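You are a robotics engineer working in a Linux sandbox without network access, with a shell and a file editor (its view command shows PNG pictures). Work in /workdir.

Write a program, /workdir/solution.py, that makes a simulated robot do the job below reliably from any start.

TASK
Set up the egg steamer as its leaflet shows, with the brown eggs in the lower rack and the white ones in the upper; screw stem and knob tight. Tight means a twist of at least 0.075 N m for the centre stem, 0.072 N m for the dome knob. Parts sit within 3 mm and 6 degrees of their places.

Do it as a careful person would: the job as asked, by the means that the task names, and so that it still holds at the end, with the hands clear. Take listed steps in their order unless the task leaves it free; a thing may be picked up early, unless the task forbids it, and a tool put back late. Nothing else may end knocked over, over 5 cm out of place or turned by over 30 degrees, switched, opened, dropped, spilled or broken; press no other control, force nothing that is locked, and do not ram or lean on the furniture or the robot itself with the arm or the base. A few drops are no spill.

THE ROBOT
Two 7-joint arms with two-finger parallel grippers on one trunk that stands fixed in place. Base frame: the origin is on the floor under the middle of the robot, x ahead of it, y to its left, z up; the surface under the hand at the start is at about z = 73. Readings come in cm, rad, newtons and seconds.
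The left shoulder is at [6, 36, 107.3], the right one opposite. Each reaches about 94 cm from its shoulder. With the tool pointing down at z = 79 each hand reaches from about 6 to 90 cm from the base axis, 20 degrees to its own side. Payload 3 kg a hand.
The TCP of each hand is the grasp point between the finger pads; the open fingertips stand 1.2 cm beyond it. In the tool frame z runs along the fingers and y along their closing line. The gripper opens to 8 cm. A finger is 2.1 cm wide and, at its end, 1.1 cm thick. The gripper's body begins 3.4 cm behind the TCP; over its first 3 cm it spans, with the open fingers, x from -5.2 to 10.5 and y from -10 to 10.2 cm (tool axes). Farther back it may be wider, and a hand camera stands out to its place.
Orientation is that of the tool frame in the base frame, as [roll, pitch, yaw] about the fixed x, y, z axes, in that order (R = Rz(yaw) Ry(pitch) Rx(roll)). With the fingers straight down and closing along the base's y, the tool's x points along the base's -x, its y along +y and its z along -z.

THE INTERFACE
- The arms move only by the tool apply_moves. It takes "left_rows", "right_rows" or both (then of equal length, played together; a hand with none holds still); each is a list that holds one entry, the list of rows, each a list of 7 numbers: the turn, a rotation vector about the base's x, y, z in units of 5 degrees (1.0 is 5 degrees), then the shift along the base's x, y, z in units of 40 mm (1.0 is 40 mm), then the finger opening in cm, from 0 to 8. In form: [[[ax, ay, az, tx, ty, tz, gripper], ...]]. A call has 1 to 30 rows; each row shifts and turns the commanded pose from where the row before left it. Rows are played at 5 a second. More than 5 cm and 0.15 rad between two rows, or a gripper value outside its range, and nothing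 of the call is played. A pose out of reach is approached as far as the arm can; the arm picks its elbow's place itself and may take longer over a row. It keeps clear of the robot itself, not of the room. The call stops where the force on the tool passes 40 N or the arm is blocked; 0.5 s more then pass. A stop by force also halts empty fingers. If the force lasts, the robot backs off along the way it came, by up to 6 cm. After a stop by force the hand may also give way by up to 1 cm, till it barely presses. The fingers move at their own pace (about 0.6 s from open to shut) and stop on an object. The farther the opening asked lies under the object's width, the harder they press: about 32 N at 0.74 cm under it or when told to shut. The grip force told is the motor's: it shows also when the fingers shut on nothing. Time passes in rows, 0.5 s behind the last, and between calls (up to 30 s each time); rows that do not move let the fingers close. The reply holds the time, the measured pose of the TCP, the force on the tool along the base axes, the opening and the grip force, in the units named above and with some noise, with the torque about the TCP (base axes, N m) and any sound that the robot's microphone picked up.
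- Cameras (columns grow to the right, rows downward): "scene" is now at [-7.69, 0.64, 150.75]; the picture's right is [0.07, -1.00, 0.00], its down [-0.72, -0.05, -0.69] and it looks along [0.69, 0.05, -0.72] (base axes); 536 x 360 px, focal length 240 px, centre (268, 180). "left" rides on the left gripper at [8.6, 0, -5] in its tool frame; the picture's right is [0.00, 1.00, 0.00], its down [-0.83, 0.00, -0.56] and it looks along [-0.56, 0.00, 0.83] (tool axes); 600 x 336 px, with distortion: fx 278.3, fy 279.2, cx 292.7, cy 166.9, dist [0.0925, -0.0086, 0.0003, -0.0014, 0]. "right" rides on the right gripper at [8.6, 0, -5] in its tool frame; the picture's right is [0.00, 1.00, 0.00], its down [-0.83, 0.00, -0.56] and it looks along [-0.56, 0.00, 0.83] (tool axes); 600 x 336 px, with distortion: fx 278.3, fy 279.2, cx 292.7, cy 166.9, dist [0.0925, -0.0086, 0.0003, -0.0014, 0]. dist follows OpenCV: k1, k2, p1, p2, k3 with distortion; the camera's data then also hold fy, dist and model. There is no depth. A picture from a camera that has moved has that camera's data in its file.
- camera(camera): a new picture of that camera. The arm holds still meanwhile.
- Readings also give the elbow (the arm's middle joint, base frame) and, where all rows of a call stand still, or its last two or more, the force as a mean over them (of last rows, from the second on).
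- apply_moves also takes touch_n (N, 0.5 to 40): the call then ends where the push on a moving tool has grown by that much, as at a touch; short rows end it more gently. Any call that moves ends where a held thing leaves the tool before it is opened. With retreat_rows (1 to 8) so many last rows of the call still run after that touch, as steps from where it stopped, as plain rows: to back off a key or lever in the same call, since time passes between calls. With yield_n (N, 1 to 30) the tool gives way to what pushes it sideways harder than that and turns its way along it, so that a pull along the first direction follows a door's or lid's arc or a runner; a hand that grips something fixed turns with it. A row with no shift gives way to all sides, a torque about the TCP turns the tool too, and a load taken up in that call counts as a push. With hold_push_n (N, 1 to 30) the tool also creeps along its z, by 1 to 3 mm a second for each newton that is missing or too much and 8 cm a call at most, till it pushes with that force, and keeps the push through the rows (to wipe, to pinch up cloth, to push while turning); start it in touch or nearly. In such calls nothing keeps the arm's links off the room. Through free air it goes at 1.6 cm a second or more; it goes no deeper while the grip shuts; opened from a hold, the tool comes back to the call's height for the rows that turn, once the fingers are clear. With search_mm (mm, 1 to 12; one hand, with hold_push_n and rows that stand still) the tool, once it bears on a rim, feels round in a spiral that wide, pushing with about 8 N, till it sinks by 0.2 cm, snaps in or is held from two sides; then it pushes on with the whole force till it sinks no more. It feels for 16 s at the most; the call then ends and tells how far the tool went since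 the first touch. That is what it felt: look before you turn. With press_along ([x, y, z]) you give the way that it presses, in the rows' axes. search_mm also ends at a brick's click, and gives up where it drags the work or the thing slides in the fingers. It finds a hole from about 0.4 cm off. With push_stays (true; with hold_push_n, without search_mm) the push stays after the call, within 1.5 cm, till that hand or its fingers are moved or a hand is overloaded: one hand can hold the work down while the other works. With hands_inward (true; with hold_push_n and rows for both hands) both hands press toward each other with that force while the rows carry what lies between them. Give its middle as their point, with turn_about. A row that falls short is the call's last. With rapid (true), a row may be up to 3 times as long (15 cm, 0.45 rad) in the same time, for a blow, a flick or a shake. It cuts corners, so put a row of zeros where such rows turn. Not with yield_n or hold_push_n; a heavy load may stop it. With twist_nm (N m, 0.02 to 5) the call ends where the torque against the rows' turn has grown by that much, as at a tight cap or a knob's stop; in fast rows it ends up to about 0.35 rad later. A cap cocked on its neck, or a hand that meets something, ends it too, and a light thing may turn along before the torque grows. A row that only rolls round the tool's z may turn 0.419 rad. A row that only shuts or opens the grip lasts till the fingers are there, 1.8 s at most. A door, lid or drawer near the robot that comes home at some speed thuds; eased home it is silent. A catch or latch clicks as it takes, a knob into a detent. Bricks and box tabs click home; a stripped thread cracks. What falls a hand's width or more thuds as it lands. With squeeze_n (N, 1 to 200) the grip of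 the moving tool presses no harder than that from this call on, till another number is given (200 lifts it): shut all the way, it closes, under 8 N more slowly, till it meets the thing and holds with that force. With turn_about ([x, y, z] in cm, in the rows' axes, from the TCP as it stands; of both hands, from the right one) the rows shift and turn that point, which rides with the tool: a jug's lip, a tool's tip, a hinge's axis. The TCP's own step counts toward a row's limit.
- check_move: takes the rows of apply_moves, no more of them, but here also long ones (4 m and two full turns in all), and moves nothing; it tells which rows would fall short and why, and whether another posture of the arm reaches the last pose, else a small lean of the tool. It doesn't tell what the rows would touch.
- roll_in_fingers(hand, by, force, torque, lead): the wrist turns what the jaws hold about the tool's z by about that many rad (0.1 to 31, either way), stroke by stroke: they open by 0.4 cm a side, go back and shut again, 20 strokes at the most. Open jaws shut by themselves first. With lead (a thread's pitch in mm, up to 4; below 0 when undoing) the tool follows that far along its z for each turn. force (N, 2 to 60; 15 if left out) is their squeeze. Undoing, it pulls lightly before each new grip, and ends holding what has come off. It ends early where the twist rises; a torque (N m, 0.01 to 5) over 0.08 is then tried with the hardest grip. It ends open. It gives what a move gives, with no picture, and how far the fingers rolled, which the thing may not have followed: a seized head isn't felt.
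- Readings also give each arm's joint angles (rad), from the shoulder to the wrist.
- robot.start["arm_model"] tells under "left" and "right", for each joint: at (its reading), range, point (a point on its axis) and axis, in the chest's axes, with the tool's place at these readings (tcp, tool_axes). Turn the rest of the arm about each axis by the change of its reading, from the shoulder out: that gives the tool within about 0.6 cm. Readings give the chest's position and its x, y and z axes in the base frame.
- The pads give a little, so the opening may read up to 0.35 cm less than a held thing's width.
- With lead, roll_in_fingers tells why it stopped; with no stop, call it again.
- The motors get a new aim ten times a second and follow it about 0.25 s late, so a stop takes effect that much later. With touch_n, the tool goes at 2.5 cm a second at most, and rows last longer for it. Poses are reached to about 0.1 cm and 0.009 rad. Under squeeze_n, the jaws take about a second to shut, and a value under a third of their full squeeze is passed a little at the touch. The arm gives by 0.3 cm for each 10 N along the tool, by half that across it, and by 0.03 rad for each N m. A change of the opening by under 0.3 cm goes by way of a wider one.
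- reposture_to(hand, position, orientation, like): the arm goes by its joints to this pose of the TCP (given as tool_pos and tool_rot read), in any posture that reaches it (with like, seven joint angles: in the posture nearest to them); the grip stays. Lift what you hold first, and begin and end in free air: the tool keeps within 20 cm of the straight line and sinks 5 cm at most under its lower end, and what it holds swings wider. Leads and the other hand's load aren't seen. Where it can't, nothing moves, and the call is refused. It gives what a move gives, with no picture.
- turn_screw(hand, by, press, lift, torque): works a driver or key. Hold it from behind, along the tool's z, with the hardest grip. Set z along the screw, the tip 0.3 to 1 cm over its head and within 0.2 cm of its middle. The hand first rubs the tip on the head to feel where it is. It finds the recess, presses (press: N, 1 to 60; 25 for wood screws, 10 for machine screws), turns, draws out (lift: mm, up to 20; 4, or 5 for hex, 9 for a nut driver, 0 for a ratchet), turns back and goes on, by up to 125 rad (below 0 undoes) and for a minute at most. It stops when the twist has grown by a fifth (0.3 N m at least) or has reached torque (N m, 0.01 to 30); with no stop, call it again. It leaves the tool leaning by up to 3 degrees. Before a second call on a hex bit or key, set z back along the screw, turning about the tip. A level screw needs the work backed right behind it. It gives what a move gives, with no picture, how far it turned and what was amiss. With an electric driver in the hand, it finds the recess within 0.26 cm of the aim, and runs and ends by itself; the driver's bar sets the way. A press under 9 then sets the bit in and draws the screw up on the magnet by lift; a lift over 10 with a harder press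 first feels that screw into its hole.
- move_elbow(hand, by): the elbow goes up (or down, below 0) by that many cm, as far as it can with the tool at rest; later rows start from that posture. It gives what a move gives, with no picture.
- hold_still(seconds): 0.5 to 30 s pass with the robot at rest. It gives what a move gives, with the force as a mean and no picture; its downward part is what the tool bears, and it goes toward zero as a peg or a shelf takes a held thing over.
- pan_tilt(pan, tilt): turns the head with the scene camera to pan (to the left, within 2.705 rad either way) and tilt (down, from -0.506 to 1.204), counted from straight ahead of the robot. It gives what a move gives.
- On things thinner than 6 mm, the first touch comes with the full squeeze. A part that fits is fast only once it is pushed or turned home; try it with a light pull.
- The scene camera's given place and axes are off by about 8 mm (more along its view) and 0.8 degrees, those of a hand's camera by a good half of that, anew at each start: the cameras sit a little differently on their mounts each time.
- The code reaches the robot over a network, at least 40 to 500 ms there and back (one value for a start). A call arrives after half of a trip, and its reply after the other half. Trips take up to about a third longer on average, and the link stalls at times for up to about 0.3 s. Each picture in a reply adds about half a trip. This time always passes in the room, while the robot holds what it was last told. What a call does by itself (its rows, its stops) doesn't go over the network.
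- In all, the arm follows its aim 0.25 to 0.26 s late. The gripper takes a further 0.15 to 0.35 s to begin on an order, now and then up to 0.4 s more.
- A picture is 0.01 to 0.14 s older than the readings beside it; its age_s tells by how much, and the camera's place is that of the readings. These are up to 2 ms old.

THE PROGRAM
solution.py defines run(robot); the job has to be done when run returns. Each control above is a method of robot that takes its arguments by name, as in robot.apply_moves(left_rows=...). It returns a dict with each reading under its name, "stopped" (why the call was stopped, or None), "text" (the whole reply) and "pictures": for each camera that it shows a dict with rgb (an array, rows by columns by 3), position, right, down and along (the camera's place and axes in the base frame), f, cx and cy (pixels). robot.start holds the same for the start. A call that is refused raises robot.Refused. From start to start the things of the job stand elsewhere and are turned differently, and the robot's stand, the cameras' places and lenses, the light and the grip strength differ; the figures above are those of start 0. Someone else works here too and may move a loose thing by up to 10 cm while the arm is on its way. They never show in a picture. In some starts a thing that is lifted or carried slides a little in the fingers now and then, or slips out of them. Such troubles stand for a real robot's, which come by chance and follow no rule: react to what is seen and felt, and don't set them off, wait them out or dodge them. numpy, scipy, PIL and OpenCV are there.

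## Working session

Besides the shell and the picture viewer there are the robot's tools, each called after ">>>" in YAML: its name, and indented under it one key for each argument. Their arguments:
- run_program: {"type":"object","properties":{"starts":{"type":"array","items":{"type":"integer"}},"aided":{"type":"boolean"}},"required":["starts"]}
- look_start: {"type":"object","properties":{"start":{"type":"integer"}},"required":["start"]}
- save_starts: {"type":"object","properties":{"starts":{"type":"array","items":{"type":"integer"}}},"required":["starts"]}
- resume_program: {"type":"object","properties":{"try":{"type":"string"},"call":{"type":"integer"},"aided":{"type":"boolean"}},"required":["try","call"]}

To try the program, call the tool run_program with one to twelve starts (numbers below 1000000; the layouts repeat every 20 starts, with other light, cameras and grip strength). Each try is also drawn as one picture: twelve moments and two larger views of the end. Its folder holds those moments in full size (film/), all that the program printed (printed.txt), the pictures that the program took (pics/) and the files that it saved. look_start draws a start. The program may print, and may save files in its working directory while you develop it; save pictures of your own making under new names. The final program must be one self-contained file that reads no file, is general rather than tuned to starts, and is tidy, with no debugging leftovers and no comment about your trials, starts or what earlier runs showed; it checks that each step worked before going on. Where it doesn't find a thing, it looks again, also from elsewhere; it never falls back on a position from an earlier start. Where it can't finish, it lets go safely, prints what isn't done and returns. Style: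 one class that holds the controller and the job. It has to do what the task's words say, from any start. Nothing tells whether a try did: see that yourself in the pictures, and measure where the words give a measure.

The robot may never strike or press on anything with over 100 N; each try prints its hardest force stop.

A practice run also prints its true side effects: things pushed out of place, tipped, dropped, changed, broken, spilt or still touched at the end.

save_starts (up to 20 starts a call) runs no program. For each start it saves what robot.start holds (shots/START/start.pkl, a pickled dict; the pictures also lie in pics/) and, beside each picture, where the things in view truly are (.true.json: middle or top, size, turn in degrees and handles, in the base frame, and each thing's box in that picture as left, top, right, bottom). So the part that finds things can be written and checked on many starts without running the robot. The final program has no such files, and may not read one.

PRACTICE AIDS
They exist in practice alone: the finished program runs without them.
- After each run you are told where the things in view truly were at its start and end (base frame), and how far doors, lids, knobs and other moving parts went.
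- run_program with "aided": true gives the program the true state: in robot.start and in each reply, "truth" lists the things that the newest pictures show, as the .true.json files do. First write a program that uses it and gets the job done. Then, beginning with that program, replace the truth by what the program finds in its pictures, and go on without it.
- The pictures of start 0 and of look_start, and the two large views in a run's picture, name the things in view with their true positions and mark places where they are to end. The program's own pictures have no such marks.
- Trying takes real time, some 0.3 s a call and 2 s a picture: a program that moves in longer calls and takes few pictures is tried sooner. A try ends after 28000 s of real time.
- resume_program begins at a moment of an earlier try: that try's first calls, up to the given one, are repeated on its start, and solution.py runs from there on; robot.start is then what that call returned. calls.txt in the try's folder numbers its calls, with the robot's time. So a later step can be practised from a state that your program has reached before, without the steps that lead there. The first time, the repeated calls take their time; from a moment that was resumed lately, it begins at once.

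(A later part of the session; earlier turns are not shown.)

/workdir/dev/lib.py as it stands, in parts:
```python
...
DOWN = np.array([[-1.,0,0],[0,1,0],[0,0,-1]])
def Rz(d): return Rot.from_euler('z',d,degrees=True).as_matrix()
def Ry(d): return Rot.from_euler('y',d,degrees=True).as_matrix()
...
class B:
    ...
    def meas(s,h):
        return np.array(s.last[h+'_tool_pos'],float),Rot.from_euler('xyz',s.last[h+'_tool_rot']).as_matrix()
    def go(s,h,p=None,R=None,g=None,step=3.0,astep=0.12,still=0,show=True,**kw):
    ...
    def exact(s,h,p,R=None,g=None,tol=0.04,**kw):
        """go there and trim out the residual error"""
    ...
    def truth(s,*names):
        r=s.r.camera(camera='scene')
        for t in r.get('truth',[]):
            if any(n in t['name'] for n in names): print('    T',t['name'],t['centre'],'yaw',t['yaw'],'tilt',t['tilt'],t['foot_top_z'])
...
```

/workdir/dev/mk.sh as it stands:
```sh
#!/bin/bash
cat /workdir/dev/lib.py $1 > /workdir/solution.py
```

>>> run_program:
  starts: [1,2,3,4,5,6,7,8,9,10,11,12]

```text
start 1: the program ran to its end; ended at 3 s after 1 calls; force stops 0; side effects: none; picture: runs/013_start1/film.png
truly, at the start (base frame, cm): steamer base middle [69.0, 4.5, 77.0], turned -90.0 degrees; egg rack middle [72.4, -28.3, 77.4], turned -90.0 degrees; brown egg middle [53.5, -8.9, 77.4], turned -90.0 degrees; brown egg middle [60.5, -8.9, 77.4], turned -90.0 degrees; brown egg middle [67.5, -8.9, 77.4], turned -90.0 degrees; brown egg middle [74.5, -8.9, 77.4], turned -90.0 degrees; egg rack middle [55.6, -28.3, 77.4], turned -90.0 degrees; white egg middle [53.5, -15.7, 77.4], turned -90.0 degrees; white egg middle [60.5, -15.7, 77.4], turned -90.0 degrees; white egg middle [67.5, -15.7, 77.4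], turned -90.0 degrees; white egg middle [74.5, -15.7, 77.4], turned -90.0 degrees; riser ring middle [72.6, 36.0, 77.7], turned -90.0 degrees; steamer dome middle [55.4, 36.0, 78.3], turned -90.0 degrees; centre stem middle [70.0, 19.5, 82.5], turned -90.0 degrees; dome knob middle [59.0, 19.5, 75.2], turned -90.0 degrees; pulp egg holder middle [64.0, -12.3, 75.1], turned -90.0 degrees
truly, at the end (base frame, cm): steamer base middle [69.0, 4.5, 77.0], turned -90.0 degrees; egg rack middle [72.4, -28.3, 77.4], turned -90.0 degrees; brown egg middle [53.5, -8.9, 77.4], turned -90.0 degrees; brown egg middle [60.5, -8.9, 77.4], turned -90.0 degrees; brown egg middle [67.5, -8.9, 77.4], turned -90.0 degrees; brown egg middle [74.5, -8.9, 77.4], turned -90.0 degrees; egg rack middle [55.6, -28.3, 77.4], turned -90.0 degrees; white egg middle [53.5, -15.7, 77.4], turned -90.0 degrees; white egg middle [60.5, -15.7, 77.4], turned -90.0 degrees; white egg middle [67.5, -15.7, 77.4], turned -90.0 degrees; white egg middle [74.5, -15.7, 77.4], turned -90.0 degrees; riser ring middle [72.6, 36.0, 77.7], turned -90.0 degrees; steamer dome middle [55.4, 36.0, 78.3], turned -90.0 degrees; centre stem middle [70.0, 19.5, 82.5], turned -90.0 degrees; dome knob middle [59.0, 19.5, 75.2], turned -90.0 degrees; pulp egg holder middle [64.0, -12.3, 75.1], turned -90.0 degrees
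GRIP 19.0 19.7 0.0 0.0 3.0 [50.46, 14.69, 105.1] [63.84, -23.38, 100.46] [0.0, 0.01, 107.29]

start 2: the program ran to its end; ended at 2 s after 1 calls; force stops 0; side effects: none; picture: runs/013_start2/film.png
truly, at the start (base frame, cm): steamer base middle [69.0, 4.5, 77.0], turned -90.0 degrees; egg rack middle [72.4, -28.3, 77.4], turned -90.0 degrees; brown egg middle [53.5, -8.9, 77.4], turned -90.0 degrees; brown egg middle [60.5, -8.9, 77.4], turned -90.0 degrees; brown egg middle [67.5, -8.9, 77.4], turned -90.0 degrees; brown egg middle [74.5, -8.9, 77.4], turned -90.0 degrees; egg rack middle [55.6, -28.3, 77.4], turned -90.0 degrees; white egg middle [53.5, -15.7, 77.4], turned -90.0 degrees; white egg middle [60.5, -15.7, 77.4], turned -90.0 degrees; white egg middle [67.5, -15.7, 77.4], turned -90.0 degrees; white egg middle [74.5, -15.7, 77.4], turned -90.0 degrees; riser ring middle [72.6, 36.0, 77.7], turned -90.0 degrees; steamer dome middle [55.4, 36.0, 78.3], turned -90.0 degrees; centre stem middle [70.0, 19.5, 82.5], turned -90.0 degrees; dome knob middle [59.0, 19.5, 75.2], turned -90.0 degrees; pulp egg holder middle [64.0, -12.3, 75.1], turned -90.0 degrees
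truly, at the end (base frame, cm): steamer base middle [69.0, 4.5, 77.0], turned -90.0 degrees; egg rack middle [72.4, -28.3, 77.4], turned -90.0 degrees; brown egg middle [53.5, -8.9, 77.4], turned -90.0 degrees; brown egg middle [60.5, -8.9, 77.4], turned -90.0 degrees; brown egg middle [67.5, -8.9, 77.4], turned -90.0 degrees; brown egg middle [74.5, -8.9, 77.4], turned -90.0 degrees; egg rack middle [55.6, -28.3, 77.4], turned -90.0 degrees; white egg middle [53.5, -15.7, 77.4], turned -90.0 degrees; white egg middle [60.5, -15.7, 77.4], turned -90.0 degrees; white egg middle [67.5, -15.7, 77.4], turned -90.0 degrees; white egg middle [74.5, -15.7, 77.4], turned -90.0 degrees; riser ring middle [72.6, 36.0, 77.7], turned -90.0 degrees; steamer dome middle [55.4, 36.0, 78.3], turned -90.0 degrees; centre stem middle [70.0, 19.5, 82.5], turned -90.0 degrees; dome knob middle [59.0, 19.5, 75.2], turned -90.0 degrees; pulp egg holder middle [64.0, -12.3, 75.1], turned -90.0 degrees
GRIP 26.2 26.8 0.0 0.02 2.4 [60.69, 22.51, 109.07] [59.46, -21.69, 107.19] [-0.01, 0.01, 107.29]

start 3: the program ran to its end; ended at 3 s after 1 calls; force stops 0; side effects: none; picture: runs/013_start3/film.png
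truly, at the start (base frame, cm): steamer base middle [69.0, 4.5, 77.0], turned -90.0 degrees; egg rack middle [72.4, -28.3, 77.4], turned -90.0 degrees; brown egg middle [53.5, -8.9, 77.4], turned -90.0 degrees; brown egg middle [60.5, -8.9, 77.4], turned -90.0 degrees; brown egg middle [67.5, -8.9, 77.4], turned -90.0 degrees; brown egg middle [74.5, -8.9, 77.4], turned -90.0 degrees; egg rack middle [55.6, -28.3, 77.4], turned -90.0 degrees; white egg middle [53.5, -15.7, 77.4], turned -90.0 degrees; white egg middle [60.5, -15.7, 77.4], turned -90.0 degrees; white egg middle [67.5, -15.7, 77.4], turned -90.0 degrees; white egg middle [74.5, -15.7, 77.4], turned -90.0 degrees; riser ring middle [72.6, 36.0, 77.7], turned -90.0 degrees; steamer dome middle [55.4, 36.0, 78.3], turned -90.0 degrees; centre stem middle [70.0, 19.5, 82.5], turned -90.0 degrees; dome knob middle [59.0, 19.5, 75.2], turned -90.0 degrees; stem holder middle [70.0, 19.5, 75.6], turned -90.0 degrees
truly, at the end (base frame, cm): steamer base middle [69.0, 4.5, 77.0], turned -90.0 degrees; egg rack middle [72.4, -28.3, 77.4], turned -90.0 degrees; brown egg middle [53.5, -8.9, 77.4], turned -90.0 degrees; brown egg middle [60.5, -8.9, 77.4], turned -90.0 degrees; brown egg middle [67.5, -8.9, 77.4], turned -90.0 degrees; brown egg middle [74.5, -8.9, 77.4], turned -90.0 degrees; egg rack middle [55.6, -28.3, 77.4], turned -90.0 degrees; white egg middle [53.5, -15.7, 77.4], turned -90.0 degrees; white egg middle [60.5, -15.7, 77.4], turned -90.0 degrees; white egg middle [67.5, -15.7, 77.4], turned -90.0 degrees; white egg middle [74.5, -15.7, 77.4], turned -90.0 degrees; riser ring middle [72.6, 36.0, 77.7], turned -90.0 degrees; steamer dome middle [55.4, 36.0, 78.3], turned -90.0 degrees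; centre stem middle [70.0, 19.5, 82.5], turned -90.0 degrees; dome knob middle [59.0, 19.5, 75.2], turned -90.0 degrees; stem holder middle [70.0, 19.5, 75.6], turned -90.0 degrees
GRIP 17.0 17.1 0.0 0.02 2.8 [62.76, 23.15, 102.36] [58.32, -20.45, 103.3] [0.01, 0.02, 107.32]

start 4: the program ran to its end; ended at 2 s after 1 calls; force stops 0; side effects: none; picture: runs/013_start4/film.png
truly, at the start (base frame, cm): steamer base middle [69.0, 4.5, 77.0], turned -90.0 degrees; egg rack middle [72.4, -28.3, 77.4], turned -90.0 degrees; brown egg middle [53.5, -8.9, 77.4], turned -90.0 degrees; brown egg middle [60.5, -8.9, 77.4], turned -90.0 degrees; brown egg middle [67.5, -8.9, 77.4], turned -90.0 degrees; brown egg middle [74.5, -8.9, 77.4], turned -90.0 degrees; egg rack middle [55.6, -28.3, 77.4], turned -90.0 degrees; white egg middle [53.5, -15.7, 77.4], turned -90.0 degrees; white egg middle [60.5, -15.7, 77.4], turned -90.0 degrees; white egg middle [67.5, -15.7, 77.4], turned -90.0 degrees; white egg middle [74.5, -15.7, 77.4], turned -90.0 degrees; riser ring middle [72.6, 36.0, 77.7], turned -90.0 degrees; steamer dome middle [55.4, 36.0, 78.3], turned -90.0 degrees; centre stem middle [70.0, 19.5, 82.5], turned -90.0 degrees; dome knob middle [59.0, 19.5, 75.2], turned -90.0 degrees; stem holder middle [70.0, 19.5, 75.6], turned -90.0 degrees
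truly, at the end (base frame, cm): steamer base middle [69.0, 4.5, 77.0], turned -90.0 degrees; egg rack middle [72.4, -28.3, 77.4], turned -90.0 degrees; brown egg middle [53.5, -8.9, 77.4], turned -90.0 degrees; brown egg middle [60.5, -8.9, 77.4], turned -90.0 degrees; brown egg middle [67.5, -8.9, 77.4], turned -90.0 degrees; brown egg middle [74.5, -8.9, 77.4], turned -90.0 degrees; egg rack middle [55.6, -28.3, 77.4], turned -90.0 degrees; white egg middle [53.5, -15.7, 77.4], turned -90.0 degrees; white egg middle [60.5, -15.7, 77.4], turned -90.0 degrees; white egg middle [67.5, -15.7, 77.4], turned -90.0 degrees; white egg middle [74.5, -15.7, 77.4], turned -90.0 degrees; riser ring middle [72.6, 36.0, 77.7], turned -90.0 degrees; steamer dome middle [55.4, 36.0, 78.3], turned -90.0 degrees; centre stem middle [70.0, 19.5, 82.5], turned -90.0 degrees; dome knob middle [59.0, 19.5, 75.2], turned -90.0 degrees; stem holder middle [70.0, 19.5, 75.6], turned -90.0 degrees
GRIP 19.6 19.4 0.0 0.0 2.4 [64.61, 19.18, 104.69] [51.77, -28.36, 101.38] [-0.01, -0.01, 107.3]

start 5: the program ran to its end; ended at 3 s after 1 calls; force stops 0; side effects: none; picture: runs/013_start5/film.png
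truly, at the start (base frame, cm): steamer base middle [69.0, 4.5, 77.0], turned -90.0 degrees; egg rack middle [72.4, -28.3, 77.4], turned -90.0 degrees; brown egg middle [53.5, -8.9, 77.4], turned -90.0 degrees; brown egg middle [60.5, -8.9, 77.4], turned -90.0 degrees; brown egg middle [67.5, -8.9, 77.4], turned -90.0 degrees; brown egg middle [74.5, -8.9, 77.4], turned -90.0 degrees; egg rack middle [55.6, -28.3, 77.4], turned -90.0 degrees; white egg middle [53.5, -15.7, 77.4], turned -90.0 degrees; white egg middle [60.5, -15.7, 77.4], turned -90.0 degrees; white egg middle [67.5, -15.7, 77.4], turned -90.0 degrees; white egg middle [74.5, -15.7, 77.4], turned -90.0 degrees; riser ring middle [72.6, 36.0, 77.7], turned -90.0 degrees; steamer dome middle [55.4, 36.0, 78.3], turned -90.0 degrees; centre stem middle [70.0, 19.5, 82.5], turned -90.0 degrees; dome knob middle [59.0, 19.5, 75.2], turned -90.0 degrees; pulp egg holder middle [64.0, -12.3, 75.1], turned -90.0 degrees
truly, at the end (base frame, cm): steamer base middle [69.0, 4.5, 77.0], turned -90.0 degrees; egg rack middle [72.4, -28.3, 77.4], turned -90.0 degrees; brown egg middle [53.5, -8.9, 77.4], turned -90.0 degrees; brown egg middle [60.5, -8.9, 77.4], turned -90.0 degrees; brown egg middle [67.5, -8.9, 77.4], turned -90.0 degrees; brown egg middle [74.5, -8.9, 77.4], turned -90.0 degrees; egg rack middle [55.6, -28.3, 77.4], turned -90.0 degrees; white egg middle [53.5, -15.7, 77.4], turned -90.0 degrees; white egg middle [60.5, -15.7, 77.4], turned -90.0 degrees; white egg middle [67.5, -15.7, 77.4], turned -90.0 degrees; white egg middle [74.5, -15.7, 77.4], turned -90.0 degrees; riser ring middle [72.6, 36.0, 77.7], turned -90.0 degrees; steamer dome middle [55.4, 36.0, 78.3], turned -90.0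 degrees; centre stem middle [70.0, 19.5, 82.5], turned -90.0 degrees; dome knob middle [59.0, 19.5, 75.2], turned -90.0 degrees; pulp egg holder middle [64.0, -12.3, 75.1], turned -90.0 degrees
GRIP 16.6 12.4 0.0 0.02 2.6 [46.99, 23.96, 106.6] [60.06, -22.03, 100.88] [0.0, -0.01, 107.3]

start 6: the program ran to its end; ended at 3 s after 1 calls; force stops 0; side effects: none; picture: runs/013_start6/film.png
truly, at the start (base frame, cm): steamer base middle [69.0, 4.5, 77.0], turned -90.0 degrees; egg rack middle [72.4, -28.3, 77.4], turned -90.0 degrees; brown egg middle [53.5, -8.9, 77.4], turned -90.0 degrees; brown egg middle [60.5, -8.9, 77.4], turned -90.0 degrees; brown egg middle [67.5, -8.9, 77.4], turned -90.0 degrees; brown egg middle [74.5, -8.9, 77.4], turned -90.0 degrees; egg rack middle [55.6, -28.3, 77.4], turned -90.0 degrees; white egg middle [53.5, -15.7, 77.4], turned -90.0 degrees; white egg middle [60.5, -15.7, 77.4], turned -90.0 degrees; white egg middle [67.5, -15.7, 77.4], turned -90.0 degrees; white egg middle [74.5, -15.7, 77.4], turned -90.0 degrees; riser ring middle [72.6, 36.0, 77.7], turned -90.0 degrees; steamer dome middle [55.4, 36.0, 78.3], turned -90.0 degrees; centre stem middle [70.0, 19.5, 82.5], turned -90.0 degrees; dome knob middle [59.0, 19.5, 75.2], turned -90.0 degrees; pulp egg holder middle [64.0, -12.3, 75.1], turned -90.0 degrees
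truly, at the end (base frame, cm): steamer base middle [69.0, 4.5, 77.0], turned -90.0 degrees; egg rack middle [72.4, -28.3, 77.4], turned -90.0 degrees; brown egg middle [53.5, -8.9, 77.4], turned -90.0 degrees; brown egg middle [60.5, -8.9, 77.4], turned -90.0 degrees; brown egg middle [67.5, -8.9, 77.4], turned -90.0 degrees; brown egg middle [74.5, -8.9, 77.4], turned -90.0 degrees; egg rack middle [55.6, -28.3, 77.4], turned -90.0 degrees; white egg middle [53.5, -15.7, 77.4], turned -90.0 degrees; white egg middle [60.5, -15.7, 77.4], turned -90.0 degrees; white egg middle [67.5, -15.7, 77.4], turned -90.0 degrees; white egg middle [74.5, -15.7, 77.4], turned -90.0 degrees; riser ring middle [72.6, 36.0, 77.7], turned -90.0 degrees; steamer dome middle [55.4, 36.0, 78.3], turned -90.0 degrees; centre stem middle [70.0, 19.5, 82.5], turned -90.0 degrees; dome knob middle [59.0, 19.5, 75.2], turned -90.0 degrees; pulp egg holder middle [64.0, -12.3, 75.1], turned -90.0 degrees
GRIP 18.6 29.5 0.0 0.0 2.7 [60.41, 24.39, 105.55] [60.94, -23.94, 102.82] [0.01, 0.01, 107.3]

start 7: the program ran to its end; ended at 3 s after 1 calls; force stops 0; side effects: none; picture: runs/013_start7/film.png
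truly, at the start (base frame, cm): steamer base middle [69.0, 4.5, 77.0], turned -90.0 degrees; egg rack middle [72.4, -28.3, 77.4], turned -90.0 degrees; brown egg middle [53.5, -8.9, 77.4], turned -90.0 degrees; brown egg middle [60.5, -8.9, 77.4], turned -90.0 degrees; brown egg middle [67.5, -8.9, 77.4], turned -90.0 degrees; brown egg middle [74.5, -8.9, 77.4], turned -90.0 degrees; egg rack middle [55.6, -28.3, 77.4], turned -90.0 degrees; white egg middle [53.5, -15.7, 77.4], turned -90.0 degrees; white egg middle [60.5, -15.7, 77.4], turned -90.0 degrees; white egg middle [67.5, -15.7, 77.4], turned -90.0 degrees; white egg middle [74.5, -15.7, 77.4], turned -90.0 degrees; riser ring middle [72.6, 36.0, 77.7], turned -90.0 degrees; steamer dome middle [55.4, 36.0, 78.3], turned -90.0 degrees; centre stem middle [70.0, 19.5, 82.5], turned -90.0 degrees; dome knob middle [59.0, 19.5, 75.2], turned -90.0 degrees; stem holder middle [70.0, 19.5, 75.6], turned -90.0 degrees
truly, at the end (base frame, cm): steamer base middle [69.0, 4.5, 77.0], turned -90.0 degrees; egg rack middle [72.4, -28.3, 77.4], turned -90.0 degrees; brown egg middle [53.5, -8.9, 77.4], turned -90.0 degrees; brown egg middle [60.5, -8.9, 77.4], turned -90.0 degrees; brown egg middle [67.5, -8.9, 77.4], turned -90.0 degrees; brown egg middle [74.5, -8.9, 77.4], turned -90.0 degrees; egg rack middle [55.6, -28.3, 77.4], turned -90.0 degrees; white egg middle [53.5, -15.7, 77.4], turned -90.0 degrees; white egg middle [60.5, -15.7, 77.4], turned -90.0 degrees; white egg middle [67.5, -15.7, 77.4], turned -90.0 degrees; white egg middle [74.5, -15.7, 77.4], turned -90.0 degrees; riser ring middle [72.6, 36.0, 77.7], turned -90.0 degrees; steamer dome middle [55.4, 36.0, 78.3], turned -90.0 degrees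; centre stem middle [70.0, 19.5, 82.5], turned -90.0 degrees; dome knob middle [59.0, 19.5, 75.2], turned -90.0 degrees; stem holder middle [70.0, 19.5, 75.6], turned -90.0 degrees
GRIP 23.0 34.1 0.0 0.0 2.4 [58.73, 25.0, 107.21] [62.73, -27.46, 105.7] [-0.0, -0.01, 107.29]

start 8: the program ran to its end; ended at 3 s after 1 calls; force stops 0; side effects: none; picture: runs/013_start8/film.png
truly, at the start (base frame, cm): steamer base middle [69.0, 4.5, 77.0], turned -90.0 degrees; egg rack middle [72.4, -28.3, 77.4], turned -90.0 degrees; brown egg middle [53.5, -8.9, 77.4], turned -90.0 degrees; brown egg middle [60.5, -8.9, 77.4], turned -90.0 degrees; brown egg middle [67.5, -8.9, 77.4], turned -90.0 degrees; brown egg middle [74.5, -8.9, 77.4], turned -90.0 degrees; egg rack middle [55.6, -28.3, 77.4], turned -90.0 degrees; white egg middle [53.5, -15.7, 77.4], turned -90.0 degrees; white egg middle [60.5, -15.7, 77.4], turned -90.0 degrees; white egg middle [67.5, -15.7, 77.4], turned -90.0 degrees; white egg middle [74.5, -15.7, 77.4], turned -90.0 degrees; riser ring middle [72.6, 36.0, 77.7], turned -90.0 degrees; steamer dome middle [55.4, 36.0, 78.3], turned -90.0 degrees; centre stem middle [70.0, 19.5, 82.5], turned -90.0 degrees; dome knob middle [59.0, 19.5, 75.2], turned -90.0 degrees; stem holder middle [70.0, 19.5, 75.6], turned -90.0 degrees
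truly, at the end (base frame, cm): steamer base middle [69.0, 4.5, 77.0], turned -90.0 degrees; egg rack middle [72.4, -28.3, 77.4], turned -90.0 degrees; brown egg middle [53.5, -8.9, 77.4], turned -90.0 degrees; brown egg middle [60.5, -8.9, 77.4], turned -90.0 degrees; brown egg middle [67.5, -8.9, 77.4], turned -90.0 degrees; brown egg middle [74.5, -8.9, 77.4], turned -90.0 degrees; egg rack middle [55.6, -28.3, 77.4], turned -90.0 degrees; white egg middle [53.5, -15.7, 77.4], turned -90.0 degrees; white egg middle [60.5, -15.7, 77.4], turned -90.0 degrees; white egg middle [67.5, -15.7, 77.4], turned -90.0 degrees; white egg middle [74.5, -15.7, 77.4], turned -90.0 degrees; riser ring middle [72.6, 36.0, 77.7], turned -90.0 degrees; steamer dome middle [55.4, 36.0, 78.3], turned -90.0 degrees; centre stem middle [70.0, 19.5, 82.5], turned -90.0 degrees; dome knob middle [59.0, 19.5, 75.2], turned -90.0 degrees; stem holder middle [70.0, 19.5, 75.6], turned -90.0 degrees
GRIP 21.3 31.7 0.01 0.03 2.8 [62.37, 20.55, 104.33] [55.38, -27.22, 100.69] [-0.02, -0.01, 107.3]

start 9: the program ran to its end; ended at 3 s after 1 calls; force stops 0; side effects: none; picture: runs/013_start9/film.png
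truly, at the start (base frame, cm): steamer base middle [69.0, 4.5, 77.0], turned -90.0 degrees; egg rack middle [72.4, -28.3, 77.4], turned -90.0 degrees; brown egg middle [53.5, -8.9, 77.4], turned -90.0 degrees; brown egg middle [60.5, -8.9, 77.4], turned -90.0 degrees; brown egg middle [67.5, -8.9, 77.4], turned -90.0 degrees; brown egg middle [74.5, -8.9, 77.4], turned -90.0 degrees; egg rack middle [55.6, -28.3, 77.4], turned -90.0 degrees; white egg middle [53.5, -15.7, 77.4], turned -90.0 degrees; white egg middle [60.5, -15.7, 77.4], turned -90.0 degrees; white egg middle [67.5, -15.7, 77.4], turned -90.0 degrees; white egg middle [74.5, -15.7, 77.4], turned -90.0 degrees; riser ring middle [72.6, 36.0, 77.7], turned -90.0 degrees; steamer dome middle [55.4, 36.0, 78.3], turned -90.0 degrees; centre stem middle [70.0, 19.5, 82.5], turned -90.0 degrees; dome knob middle [59.0, 19.5, 75.2], turned -90.0 degrees; stem holder middle [70.0, 19.5, 75.6], turned -90.0 degrees
truly, at the end (base frame, cm): steamer base middle [69.0, 4.5, 77.0], turned -90.0 degrees; egg rack middle [72.4, -28.3, 77.4], turned -90.0 degrees; brown egg middle [53.5, -8.9, 77.4], turned -90.0 degrees; brown egg middle [60.5, -8.9, 77.4], turned -90.0 degrees; brown egg middle [67.5, -8.9, 77.4], turned -90.0 degrees; brown egg middle [74.5, -8.9, 77.4], turned -90.0 degrees; egg rack middle [55.6, -28.3, 77.4], turned -90.0 degrees; white egg middle [53.5, -15.7, 77.4], turned -90.0 degrees; white egg middle [60.5, -15.7, 77.4], turned -90.0 degrees; white egg middle [67.5, -15.7, 77.4], turned -90.0 degrees; white egg middle [74.5, -15.7, 77.4], turned -90.0 degrees; riser ring middle [72.6, 36.0, 77.7], turned -90.0 degrees; steamer dome middle [55.4, 36.0, 78.3], turned -90.0 degrees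; centre stem middle [70.0, 19.5, 82.5], turned -90.0 degrees; dome knob middle [59.0, 19.5, 75.2], turned -90.0 degrees; stem holder middle [70.0, 19.5, 75.6], turned -90.0 degrees
GRIP 20.6 20.4 0.0 0.01 2.6 [50.65, 19.39, 106.95] [50.9, -19.71, 108.82] [-0.0, 0.0, 107.31]

start 10: the program ran to its end; ended at 3 s after 1 calls; force stops 0; side effects: none; picture: runs/013_start10/film.png
truly, at the start (base frame, cm): steamer base middle [69.0, 4.5, 77.0], turned -90.0 degrees; egg rack middle [72.4, -28.3, 77.4], turned -90.0 degrees; brown egg middle [53.5, -8.9, 77.4], turned -90.0 degrees; brown egg middle [60.5, -8.9, 77.4], turned -90.0 degrees; brown egg middle [67.5, -8.9, 77.4], turned -90.0 degrees; brown egg middle [74.5, -8.9, 77.4], turned -90.0 degrees; egg rack middle [55.6, -28.3, 77.4], turned -90.0 degrees; white egg middle [53.5, -15.7, 77.4], turned -90.0 degrees; white egg middle [60.5, -15.7, 77.4], turned -90.0 degrees; white egg middle [67.5, -15.7, 77.4], turned -90.0 degrees; white egg middle [74.5, -15.7, 77.4], turned -90.0 degrees; riser ring middle [72.6, 36.0, 77.7], turned -90.0 degrees; steamer dome middle [55.4, 36.0, 78.3], turned -90.0 degrees; centre stem middle [70.0, 19.5, 82.5], turned -90.0 degrees; dome knob middle [59.0, 19.5, 75.2], turned -90.0 degrees; stem holder middle [70.0, 19.5, 75.6], turned -90.0 degrees
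truly, at the end (base frame, cm): steamer base middle [69.0, 4.5, 77.0], turned -90.0 degrees; egg rack middle [72.4, -28.3, 77.4], turned -90.0 degrees; brown egg middle [53.5, -8.9, 77.4], turned -90.0 degrees; brown egg middle [60.5, -8.9, 77.4], turned -90.0 degrees; brown egg middle [67.5, -8.9, 77.4], turned -90.0 degrees; brown egg middle [74.5, -8.9, 77.4], turned -90.0 degrees; egg rack middle [55.6, -28.3, 77.4], turned -90.0 degrees; white egg middle [53.5, -15.7, 77.4], turned -90.0 degrees; white egg middle [60.5, -15.7, 77.4], turned -90.0 degrees; white egg middle [67.5, -15.7, 77.4], turned -90.0 degrees; white egg middle [74.5, -15.7, 77.4], turned -90.0 degrees; riser ring middle [72.6, 36.0, 77.7], turned -90.0 degrees; steamer dome middle [55.4, 36.0, 78.3], turned -90.0 degrees; centre stem middle [70.0, 19.5, 82.5], turned -90.0 degrees; dome knob middle [59.0, 19.5, 75.2], turned -90.0 degrees; stem holder middle [70.0, 19.5, 75.6], turned -90.0 degrees
GRIP 19.0 19.5 0.0 0.0 2.6 [54.21, 22.32, 100.06] [48.26, -18.65, 101.69] [-0.01, -0.0, 107.31]

start 11: the program ran to its end; ended at 3 s after 1 calls; force stops 0; side effects: none; picture: runs/013_start11/film.png
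truly, at the start (base frame, cm): steamer base middle [69.0, 4.5, 77.0], turned -90.0 degrees; egg rack middle [72.4, -28.3, 77.4], turned -90.0 degrees; brown egg middle [53.5, -8.9, 77.4], turned -90.0 degrees; brown egg middle [60.5, -8.9, 77.4], turned -90.0 degrees; brown egg middle [67.5, -8.9, 77.4], turned -90.0 degrees; brown egg middle [74.5, -8.9, 77.4], turned -90.0 degrees; egg rack middle [55.6, -28.3, 77.4], turned -90.0 degrees; white egg middle [53.5, -15.7, 77.4], turned -90.0 degrees; white egg middle [60.5, -15.7, 77.4], turned -90.0 degrees; white egg middle [67.5, -15.7, 77.4], turned -90.0 degrees; white egg middle [74.5, -15.7, 77.4], turned -90.0 degrees; riser ring middle [72.6, 36.0, 77.7], turned -90.0 degrees; steamer dome middle [55.4, 36.0, 78.3], turned -90.0 degrees; centre stem middle [70.0, 19.5, 82.5], turned -90.0 degrees; dome knob middle [59.0, 19.5, 75.2], turned -90.0 degrees; stem holder middle [70.0, 19.5, 75.6], turned -90.0 degrees
truly, at the end (base frame, cm): steamer base middle [69.0, 4.5, 77.0], turned -90.0 degrees; egg rack middle [72.4, -28.3, 77.4], turned -90.0 degrees; brown egg middle [53.5, -8.9, 77.4], turned -90.0 degrees; brown egg middle [60.5, -8.9, 77.4], turned -90.0 degrees; brown egg middle [67.5, -8.9, 77.4], turned -90.0 degrees; brown egg middle [74.5, -8.9, 77.4], turned -90.0 degrees; egg rack middle [55.6, -28.3, 77.4], turned -90.0 degrees; white egg middle [53.5, -15.7, 77.4], turned -90.0 degrees; white egg middle [60.5, -15.7, 77.4], turned -90.0 degrees; white egg middle [67.5, -15.7, 77.4], turned -90.0 degrees; white egg middle [74.5, -15.7, 77.4], turned -90.0 degrees; riser ring middle [72.6, 36.0, 77.7], turned -90.0 degrees; steamer dome middle [55.4, 36.0, 78.3], turned -90.0 degrees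; centre stem middle [70.0, 19.5, 82.5], turned -90.0 degrees; dome knob middle [59.0, 19.5, 75.2], turned -90.0 degrees; stem holder middle [70.0, 19.5, 75.6], turned -90.0 degrees
GRIP 22.9 25.1 0.03 0.01 2.8 [53.38, 18.89, 103.21] [49.76, -18.75, 106.64] [0.01, 0.01, 107.31]

start 12: the program ran to its end; ended at 3 s after 1 calls; force stops 0; side effects: none; picture: runs/013_start12/film.png
truly, at the start (base frame, cm): steamer base middle [69.0, 4.5, 77.0], turned -90.0 degrees; egg rack middle [72.4, -28.3, 77.4], turned -90.0 degrees; brown egg middle [53.5, -8.9, 77.4], turned -90.0 degrees; brown egg middle [60.5, -8.9, 77.4], turned -90.0 degrees; brown egg middle [67.5, -8.9, 77.4], turned -90.0 degrees; brown egg middle [74.5, -8.9, 77.4], turned -90.0 degrees; egg rack middle [55.6, -28.3, 77.4], turned -90.0 degrees; white egg middle [53.5, -15.7, 77.4], turned -90.0 degrees; white egg middle [60.5, -15.7, 77.4], turned -90.0 degrees; white egg middle [67.5, -15.7, 77.4], turned -90.0 degrees; white egg middle [74.5, -15.7, 77.4], turned -90.0 degrees; riser ring middle [72.6, 36.0, 77.7], turned -90.0 degrees; steamer dome middle [55.4, 36.0, 78.3], turned -90.0 degrees; centre stem middle [70.0, 19.5, 82.5], turned -90.0 degrees; dome knob middle [59.0, 19.5, 75.2], turned -90.0 degrees; stem holder middle [70.0, 19.5, 75.6], turned -90.0 degrees
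truly, at the end (base frame, cm): steamer base middle [69.0, 4.5, 77.0], turned -90.0 degrees; egg rack middle [72.4, -28.3, 77.4], turned -90.0 degrees; brown egg middle [53.5, -8.9, 77.4], turned -90.0 degrees; brown egg middle [60.5, -8.9, 77.4], turned -90.0 degrees; brown egg middle [67.5, -8.9, 77.4], turned -90.0 degrees; brown egg middle [74.5, -8.9, 77.4], turned -90.0 degrees; egg rack middle [55.6, -28.3, 77.4], turned -90.0 degrees; white egg middle [53.5, -15.7, 77.4], turned -90.0 degrees; white egg middle [60.5, -15.7, 77.4], turned -90.0 degrees; white egg middle [67.5, -15.7, 77.4], turned -90.0 degrees; white egg middle [74.5, -15.7, 77.4], turned -90.0 degrees; riser ring middle [72.6, 36.0, 77.7], turned -90.0 degrees; steamer dome middle [55.4, 36.0, 78.3], turned -90.0 degrees; centre stem middle [70.0, 19.5, 82.5], turned -90.0 degrees; dome knob middle [59.0, 19.5, 75.2], turned -90.0 degrees; stem holder middle [70.0, 19.5, 75.6], turned -90.0 degrees
GRIP 18.9 16.1 0.02 0.01 2.8 [61.7, 19.5, 105.66] [59.23, -31.98, 105.7] [-0.0, 0.01, 107.29]
```

```bash
cd /workdir; grep -H GRIP runs/*/printed.txt
```

```text
runs/013_start1/printed.txt:GRIP 19.0 19.7 0.0 0.0 3.0 [50.46, 14.69, 105.1] [63.84, -23.38, 100.46] [0.0, 0.01, 107.29]
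runs/013_start10/printed.txt:GRIP 19.0 19.5 0.0 0.0 2.6 [54.21, 22.32, 100.06] [48.26, -18.65, 101.69] [-0.01, -0.0, 107.31]
runs/013_start11/printed.txt:GRIP 22.9 25.1 0.03 0.01 2.8 [53.38, 18.89, 103.21] [49.76, -18.75, 106.64] [0.01, 0.01, 107.31]
runs/013_start12/printed.txt:GRIP 18.9 16.1 0.02 0.01 2.8 [61.7, 19.5, 105.66] [59.23, -31.98, 105.7] [-0.0, 0.01, 107.29]
runs/013_start2/printed.txt:GRIP 26.2 26.8 0.0 0.02 2.4 [60.69, 22.51, 109.07] [59.46, -21.69, 107.19] [-0.01, 0.01, 107.29]
runs/013_start3/printed.txt:GRIP 17.0 17.1 0.0 0.02 2.8 [62.76, 23.15, 102.36] [58.32, -20.45, 103.3] [0.01, 0.02, 107.32]
runs/013_start4/printed.txt:GRIP 19.6 19.4 0.0 0.0 2.4 [64.61, 19.18, 104.69] [51.77, -28.36, 101.38] [-0.01, -0.01, 107.3]
runs/013_start5/printed.txt:GRIP 16.6 12.4 0.0 0.02 2.6 [46.99, 23.96, 106.6] [60.06, -22.03, 100.88] [0.0, -0.01, 107.3]
runs/013_start6/printed.txt:GRIP 18.6 29.5 0.0 0.0 2.7 [60.41, 24.39, 105.55] [60.94, -23.94, 102.82] [0.01, 0.01, 107.3]
runs/013_start7/printed.txt:GRIP 23.0 34.1 0.0 0.0 2.4 [58.73, 25.0, 107.21] [62.73, -27.46, 105.7] [-0.0, -0.01, 107.29]
runs/013_start8/printed.txt:GRIP 21.3 31.7 0.01 0.03 2.8 [62.37, 20.55, 104.33] [55.38, -27.22, 100.69] [-0.02, -0.01, 107.3]
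runs/013_start9/printed.txt:GRIP 20.6 20.4 0.0 0.01 2.6 [50.65, 19.39, 106.95] [50.9, -19.71, 108.82] [-0.0, 0.0, 107.31]
```

```bash
cd /workdir; cat > dev/e10.py <<'EOF'
def TR(yaw,tilt): return Rz(yaw)@Ry(-tilt)@DOWN
def run(robot):
    b=B(robot); b.q=False
    h='left'
    b.go(h,b.p[h]+[0,0,8],g=4,show=False)
    b.go(h,[60,22,102],TR(-45,0),g=0.8,show=False)
    fw=Rz(-45)@np.array([1.,0,0]); y=TR(-45,0)[:,1]
    c=np.array([69,4.5,0.])
    # underside profile of the body, tool vertical
    for x in (2.0,2.6,2.9,3.2,3.5):
        g=c+7.2*y-x*fw
        b.exact(h,g+[0,0,92.5],TR(-45,0))
        r=b.go(h,g+[0,0,86],step=0.3,touch_n=2.5); print('X',x,'body z',round(94.9-b.meas(h)[0][2],2))
        b.go(h,g+[0,0,92.5],show=False)
    for th,f in ((46,0.9),(46,0.6),(46,0.3),(50,0.3)):
        g=c+7.2*y-f*fw
        b.exact(h,g+[0,0,93],TR(-45,th))
        r=b.go(h,g+[0,0,86],step=0.3,touch_n=3,show=False); r=robot.hold_still(seconds=1); print('TH',th,f,b.meas(h)[0],r['left_mean force'])
        b.go(h,g+[0,0,93],show=False)
    b.go(h,b.p[h]+[0,0,8],show=False)
    b.go(h,[70,36,98],show=False)
    for th,d,f,sq in [(46,0.15,0.6,200),(46,0.15,0.6,24),(46,0.15,0.6,19),(48,0.0,0.5,200),(46,-0.15,0.6,200),(46,0.15,0.9,200),(46,0.15,0.2,200)]:
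        t=[t for t in robot.camera(camera='scene')['truth'] if 'ring' in t['name']][0]
        c=np.array(t['centre'][:2]+[81.3])
        R=TR(-45,th)
        g=c+7.15*y+[0,0,-d]-f*fw
        b.go(h,g+[0,0,5],R,g=2.4,show=False)
        b.exact(h,g,R,step=1)
        b.go(h,g=0,still=4,squeeze_n=sq)
        b.go(h,b.p[h]+[0,0,3],step=0.5,show=False); print(th,d,f,sq); b.truth('ring')
        r=robot.hold_still(seconds=8); print(r['left_mean force'],r['left_moment'],r['left_width'],r['left_finger_force']); b.truth('ring')
        b.go(h,g,step=0.5,show=False)
        b.go(h,g=2.4,still=3,show=False); b.go(h,g+[0,0,5],show=False)
EOF
dev/mk.sh dev/e10.py
```

```text
(no output)
```

>>> resume_program:
  try: "006_start0"
  call: 26
  aided: true

```text
start 0: the program ran to its end; ended at 429 s after 160 calls; force stops 0; side effects: none; picture: runs/014_start0/film.png
truly, at the start (base frame, cm): steamer base middle [69.0, 4.5, 77.0], turned -90.0 degrees; egg rack middle [72.4, -28.3, 77.4], turned -90.0 degrees; brown egg middle [53.5, -8.9, 77.4], turned -90.0 degrees; brown egg middle [60.5, -8.9, 77.4], turned -90.0 degrees; brown egg middle [67.5, -8.9, 77.4], turned -90.0 degrees; brown egg middle [74.5, -8.9, 77.4], turned -90.0 degrees; egg rack middle [55.6, -28.3, 77.4], turned -90.0 degrees; white egg middle [53.5, -15.7, 77.4], turned -90.0 degrees; white egg middle [60.5, -15.7, 77.4], turned -90.0 degrees; white egg middle [67.5, -15.7, 77.4], turned -90.0 degrees; white egg middle [74.5, -15.7, 77.4], turned -90.0 degrees; riser ring middle [72.6, 36.0, 77.7], turned -90.0 degrees; steamer dome middle [55.4, 36.0, 78.3], turned -90.0 degrees; centre stem middle [70.0, 19.5, 82.5], turned -90.0 degrees; dome knob middle [59.0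, 19.5, 75.2], turned -90.0 degrees; pulp egg holder middle [64.0, -12.3, 75.1], turned -90.0 degrees
truly, at the end (base frame, cm): steamer base middle [69.0, 4.5, 77.0], turned -90.0 degrees; egg rack middle [72.4, -28.3, 77.4], turned -90.0 degrees; brown egg middle [53.5, -8.9, 77.4], turned -90.0 degrees; brown egg middle [60.5, -8.9, 77.4], turned -90.0 degrees; brown egg middle [67.5, -8.9, 77.4], turned -90.0 degrees; brown egg middle [74.5, -8.9, 77.4], turned -90.0 degrees; egg rack middle [55.6, -28.3, 77.4], turned -90.0 degrees; white egg middle [53.5, -15.7, 77.4], turned -90.0 degrees; white egg middle [60.5, -15.7, 77.4], turned -90.0 degrees; white egg middle [67.5, -15.7, 77.4], turned -90.0 degrees; white egg middle [74.5, -15.7, 77.4], turned -90.0 degrees; riser ring middle [71.1, 38.6, 77.7], turned -112.0 degrees; steamer dome middle [55.4, 36.0, 78.3], turned -90.0 degrees; centre stem middle [69.0, 4.5, 86.9], turned -83.0 degrees; dome knob middle [59.0, 19.5, 75.2], turned -90.0 degrees; blue tea towel middle [89.9, 60.9, 75.3]
] F [-0.8, -1.1, -0.1] M [0.03, 0.04, 0.08] w 2.43 0.0 q   
 l t 282.9 p [77.03, 41.95, 81.19] dr [0.2 0.1 0. ] F [0.0, -1.6, 3.0] M [-0.01, 0.06, 0.1] w 0.65 26.9 q   
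46 0.15 0.6 24
    T riser ring [72.2, 36.9, 80.4] yaw -98.0 tilt 2 [76.5, 84.4]
[0.03, -0.06, -1.22] [0.04, -0.02, -0.02] 0.65 26.9
    T riser ring [72.2, 36.9, 80.4] yaw -98.0 tilt 3 [76.3, 84.4]
exact2 l t 306.4 p [76.56, 42.03, 81.19] dr [0.1 0.  0.1] F [0.0, -1.1, 1.8] M [0.04, 0.13, 0.06] w 2.46 0.1 q   
 l t 309.1 p [76.55, 42.03, 81.2] dr [0.2 0.1 0.3] F [2.1, -0.5, 3.9] M [0.02, 0.14, 0.06] w 0.71 23.9 q   
46 0.15 0.6 19
    T riser ring [71.8, 37.1, 80.1] yaw -100.0 tilt 6 [75.4, 84.7]
[0.01, 0.06, -1.37] [0.04, -0.05, 0.0] 0.68 23.3
    T riser ring [71.9, 37.1, 80.0] yaw -100.0 tilt 6 [75.3, 84.7]
exact2 l t 332.5 p [76.34, 42.49, 81.31] dr [-0.1  0.8 -0.2] F [-1.3, -0.1, 4.9] M [0.08, 0.34, -0.03] w 2.39 0.0 q   
 l t 334.7 p [76.45, 42.43, 81.35] dr [ 0.1  0.4 -0.2] F [1.4, 0.5, 4.7] M [0.01, 0.4, -0.02] w 0.72 31.8 q   
48 0.0 0.5 200
    T riser ring [71.7, 37.2, 80.2] yaw -101.0 tilt 4 [76.0, 84.4]
[-0.02, -0.08, -1.25] [0.04, -0.07, 0.01] 0.7 32.2
    T riser ring [71.7, 37.3, 80.2] yaw -101.0 tilt 4 [75.9, 84.5]
exact2 l t 358.0 p [76.24, 42.78, 81.42] dr [-0.2  0.2 -0. ] F [0.8, -0.3, 0.2] M [0.02, 0.0, 0.01] w 2.38 0.1 q   
 l t 360.2 p [76.26, 42.75, 81.45] dr [0.3 0.2 0.2] F [0.3, -1.1, 0.7] M [0.0, 0.08, 0.11] w 0.7 31.9 q   
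46 -0.15 0.6 200
    T riser ring [71.3, 37.7, 80.5] yaw -105.0 tilt 2 [76.7, 84.4]
[-0.07, 0.06, -1.22] [0.04, -0.07, 0.01] 0.69 32.2
    T riser ring [71.3, 37.7, 80.5] yaw -105.0 tilt 2 [76.5, 84.4]
exact2 l t 384.4 p [75.93, 43.47, 81.16] dr [ 0.3  0.6 -0.2] F [0.9, -0.1, 5.1] M [0.02, 0.34, -0.07] w 2.36 0.1 q   
 l t 386.6 p [75.92, 43.33, 81.2] dr [ 0.4  0.3 -0.2] F [-0.3, -1.8, 3.4] M [0.07, 0.17, 0.03] w 0.64 32.1 q   
46 0.15 0.9 200
    T riser ring [71.1, 38.4, 80.5] yaw -112.0 tilt 1 [76.7, 84.3]
[-0.01, 0.0, -1.24] [0.07, -0.07, 0.0] 0.64 32.4
    T riser ring [71.1, 38.4, 80.4] yaw -112.0 tilt 2 [76.6, 84.3]
exact2 l t 410.1 p [76.05, 43.59, 81.16] dr [0.2 0.  0.1] F [-0.8, -0.3, 1.5] M [0.03, 0.01, 0.04] w 2.44 0.1 q   
 l t 412.3 p [76.07, 43.58, 81.17] dr [0.2 0.2 0.3] F [0.9, -0.2, 0.8] M [-0.02, 0.06, 0.08] w 0.66 31.8 q   
46 0.15 0.2 200
    T riser ring [71.2, 38.5, 80.6] yaw -112.0 tilt 1 [76.8, 84.3]
[-0.02, -0.09, -1.29] [0.08, -0.07, -0.01] 0.66 32.1
    T riser ring [71.2, 38.5, 80.5] yaw -112.0 tilt 1 [76.7, 84.3]
```

```bash
cd /workdir; grep -v exact runs/014_start0/printed.txt | cut -c1-130
```

```text
 l t 154.8 p [72.69, 11.01, 91.99] dr [0. 0. 0.] F [-0.7, -1.0, 0.5] M [-0.03, 0.02, 0.02] w 0.78 0.1 q  stopped in row 4 (left ha
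X 2.0 body z 2.91
 l t 162.4 p [72.18, 11.47, 91.78] dr [0. 0. 0.] F [0.0, 0.0, 0.7] M [-0.03, 0.0, 0.0] w 0.78 0.1 q  stopped in row 4 (left hand):
X 2.6 body z 3.12
 l t 169.9 p [72.0, 11.78, 91.57] dr [0. 0. 0.] F [0.4, 0.2, -0.4] M [0.0, -0.04, -0.02] w 0.78 0.1 q  stopped in row 5 (left hand
X 2.9 body z 3.33
 l t 177.4 p [71.85, 11.83, 91.44] dr [0. 0. 0.] F [-0.1, 0.3, 0.1] M [0.02, -0.01, 0.0] w 0.78 0.0 q  stopped in row 6 (left hand
X 3.2 body z 3.46
 l t 184.9 p [71.71, 12.06, 91.42] dr [0. 0. 0.] F [0.9, -0.3, -0.3] M [0.0, -0.03, 0.01] w 0.78 0.1 q  stopped in row 6 (left han
X 3.5 body z 3.48
TH 46 0.9 [73.41 10.22 85.99] [0.24, -0.01, 0.01]
TH 46 0.6 [73.61 10.04 85.99] [0.04, 0.11, 0.09]
TH 46 0.3 [73.85  9.86 87.49] [-0.19, 0.13, 0.17]
TH 50 0.3 [73.88  9.75 86.16] [0.01, 0.48, 0.12]
 l t 255.5 p [77.16, 41.45, 81.17] dr [-0.   0.2 -0.1] F [0.5, -0.7, 1.8] M [0.04, 0.1, 0.08] w 0.7 32.0 q   
46 0.15 0.6 200
    T riser ring [72.3, 36.4, 80.5] yaw -95.0 tilt 1 [76.7, 84.2]
[-0.06, -0.05, -1.25] [0.04, -0.05, 0.02] 0.7 32.1
    T riser ring [72.3, 36.4, 80.4] yaw -95.0 tilt 2 [76.6, 84.3]
 l t 282.9 p [77.03, 41.95, 81.19] dr [0.2 0.1 0. ] F [0.0, -1.6, 3.0] M [-0.01, 0.06, 0.1] w 0.65 26.9 q   
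46 0.15 0.6 24
    T riser ring [72.2, 36.9, 80.4] yaw -98.0 tilt 2 [76.5, 84.4]
[0.03, -0.06, -1.22] [0.04, -0.02, -0.02] 0.65 26.9
    T riser ring [72.2, 36.9, 80.4] yaw -98.0 tilt 3 [76.3, 84.4]
 l t 309.1 p [76.55, 42.03, 81.2] dr [0.2 0.1 0.3] F [2.1, -0.5, 3.9] M [0.02, 0.14, 0.06] w 0.71 23.9 q   
46 0.15 0.6 19
    T riser ring [71.8, 37.1, 80.1] yaw -100.0 tilt 6 [75.4, 84.7]
[0.01, 0.06, -1.37] [0.04, -0.05, 0.0] 0.68 23.3
    T riser ring [71.9, 37.1, 80.0] yaw -100.0 tilt 6 [75.3, 84.7]
 l t 334.7 p [76.45, 42.43, 81.35] dr [ 0.1  0.4 -0.2] F [1.4, 0.5, 4.7] M [0.01, 0.4, -0.02] w 0.72 31.8 q   
48 0.0 0.5 200
    T riser ring [71.7, 37.2, 80.2] yaw -101.0 tilt 4 [76.0, 84.4]
[-0.02, -0.08, -1.25] [0.04, -0.07, 0.01] 0.7 32.2
    T riser ring [71.7, 37.3, 80.2] yaw -101.0 tilt 4 [75.9, 84.5]
 l t 360.2 p [76.26, 42.75, 81.45] dr [0.3 0.2 0.2] F [0.3, -1.1, 0.7] M [0.0, 0.08, 0.11] w 0.7 31.9 q   
46 -0.15 0.6 200
    T riser ring [71.3, 37.7, 80.5] yaw -105.0 tilt 2 [76.7, 84.4]
[-0.07, 0.06, -1.22] [0.04, -0.07, 0.01] 0.69 32.2
    T riser ring [71.3, 37.7, 80.5] yaw -105.0 tilt 2 [76.5, 84.4]
 l t 386.6 p [75.92, 43.33, 81.2] dr [ 0.4  0.3 -0.2] F [-0.3, -1.8, 3.4] M [0.07, 0.17, 0.03] w 0.64 32.1 q   
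46 0.15 0.9 200
    T riser ring [71.1, 38.4, 80.5] yaw -112.0 tilt 1 [76.7, 84.3]
[-0.01, 0.0, -1.24] [0.07, -0.07, 0.0] 0.64 32.4
    T riser ring [71.1, 38.4, 80.4] yaw -112.0 tilt 2 [76.6, 84.3]
 l t 412.3 p [76.07, 43.58, 81.17] dr [0.2 0.2 0.3] F [0.9, -0.2, 0.8] M [-0.02, 0.06, 0.08] w 0.66 31.8 q   
46 0.15 0.2 200
    T riser ring [71.2, 38.5, 80.6] yaw -112.0 tilt 1 [76.8, 84.3]
[-0.02, -0.09, -1.29] [0.08, -0.07, -0.01] 0.66 32.1
    T riser ring [71.2, 38.5, 80.5] yaw -112.0 tilt 1 [76.7, 84.3]
```

```bash
cd /workdir
cat > dev/e11.py <<'EOF'
def TR(yaw,tilt): return Rz(yaw)@Ry(-tilt)@DOWN
def run(robot):
    b=B(robot); b.q=False
    h='left'
    r=robot.apply_moves(left_rows=[[[0,0,0,0,0,0,0]]*16],right_rows=[[[0,0,0,0,0,0,0]]*16])
    print('GRIP',r['left_finger_force'],r['right_finger_force'])
    b.g={'left':0,'right':0}
    b.go(h,[66,34,100],TR(-45,0),g=2.4,show=False)
    fw=Rz(-45)@np.array([1.,0,0]); y=TR(-45,0)[:,1]
    for th,d,f,sq in [(40,0.4,0.15,200),(34,0.6,0.1,200),(40,0.4,0.15,12)]:
        t=[t for t in robot.camera(camera='scene')['truth'] if 'ring' in t['name']][0]
        print(t['centre'])
        c=np.array(t['centre'][:2]+[81.3])
        R=TR(-45,th)
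        g=c+7.15*y+[0,0,-d]-f*fw
        b.go(h,g+[0,0,5],R,g=2.4,show=False)
        b.go(h,g,R,step=1,still=1)
        b.go(h,g=0,still=6,squeeze_n=sq)
        b.go(h,b.p[h]+[0,0,3],step=0.5,show=False); print(th,d,f,sq); b.truth('ring')
        r=robot.hold_still(seconds=8); print(r['left_mean force'],r['left_moment'],r['left_width'],r['left_finger_force']); b.truth('ring')
        b.go(h,g,step=0.5,show=False)
        b.go(h,g=2.4,still=3,show=False); b.go(h,g+[0,0,5],show=False)
EOF
dev/mk.sh dev/e11.py
```

```text
(no output)
```

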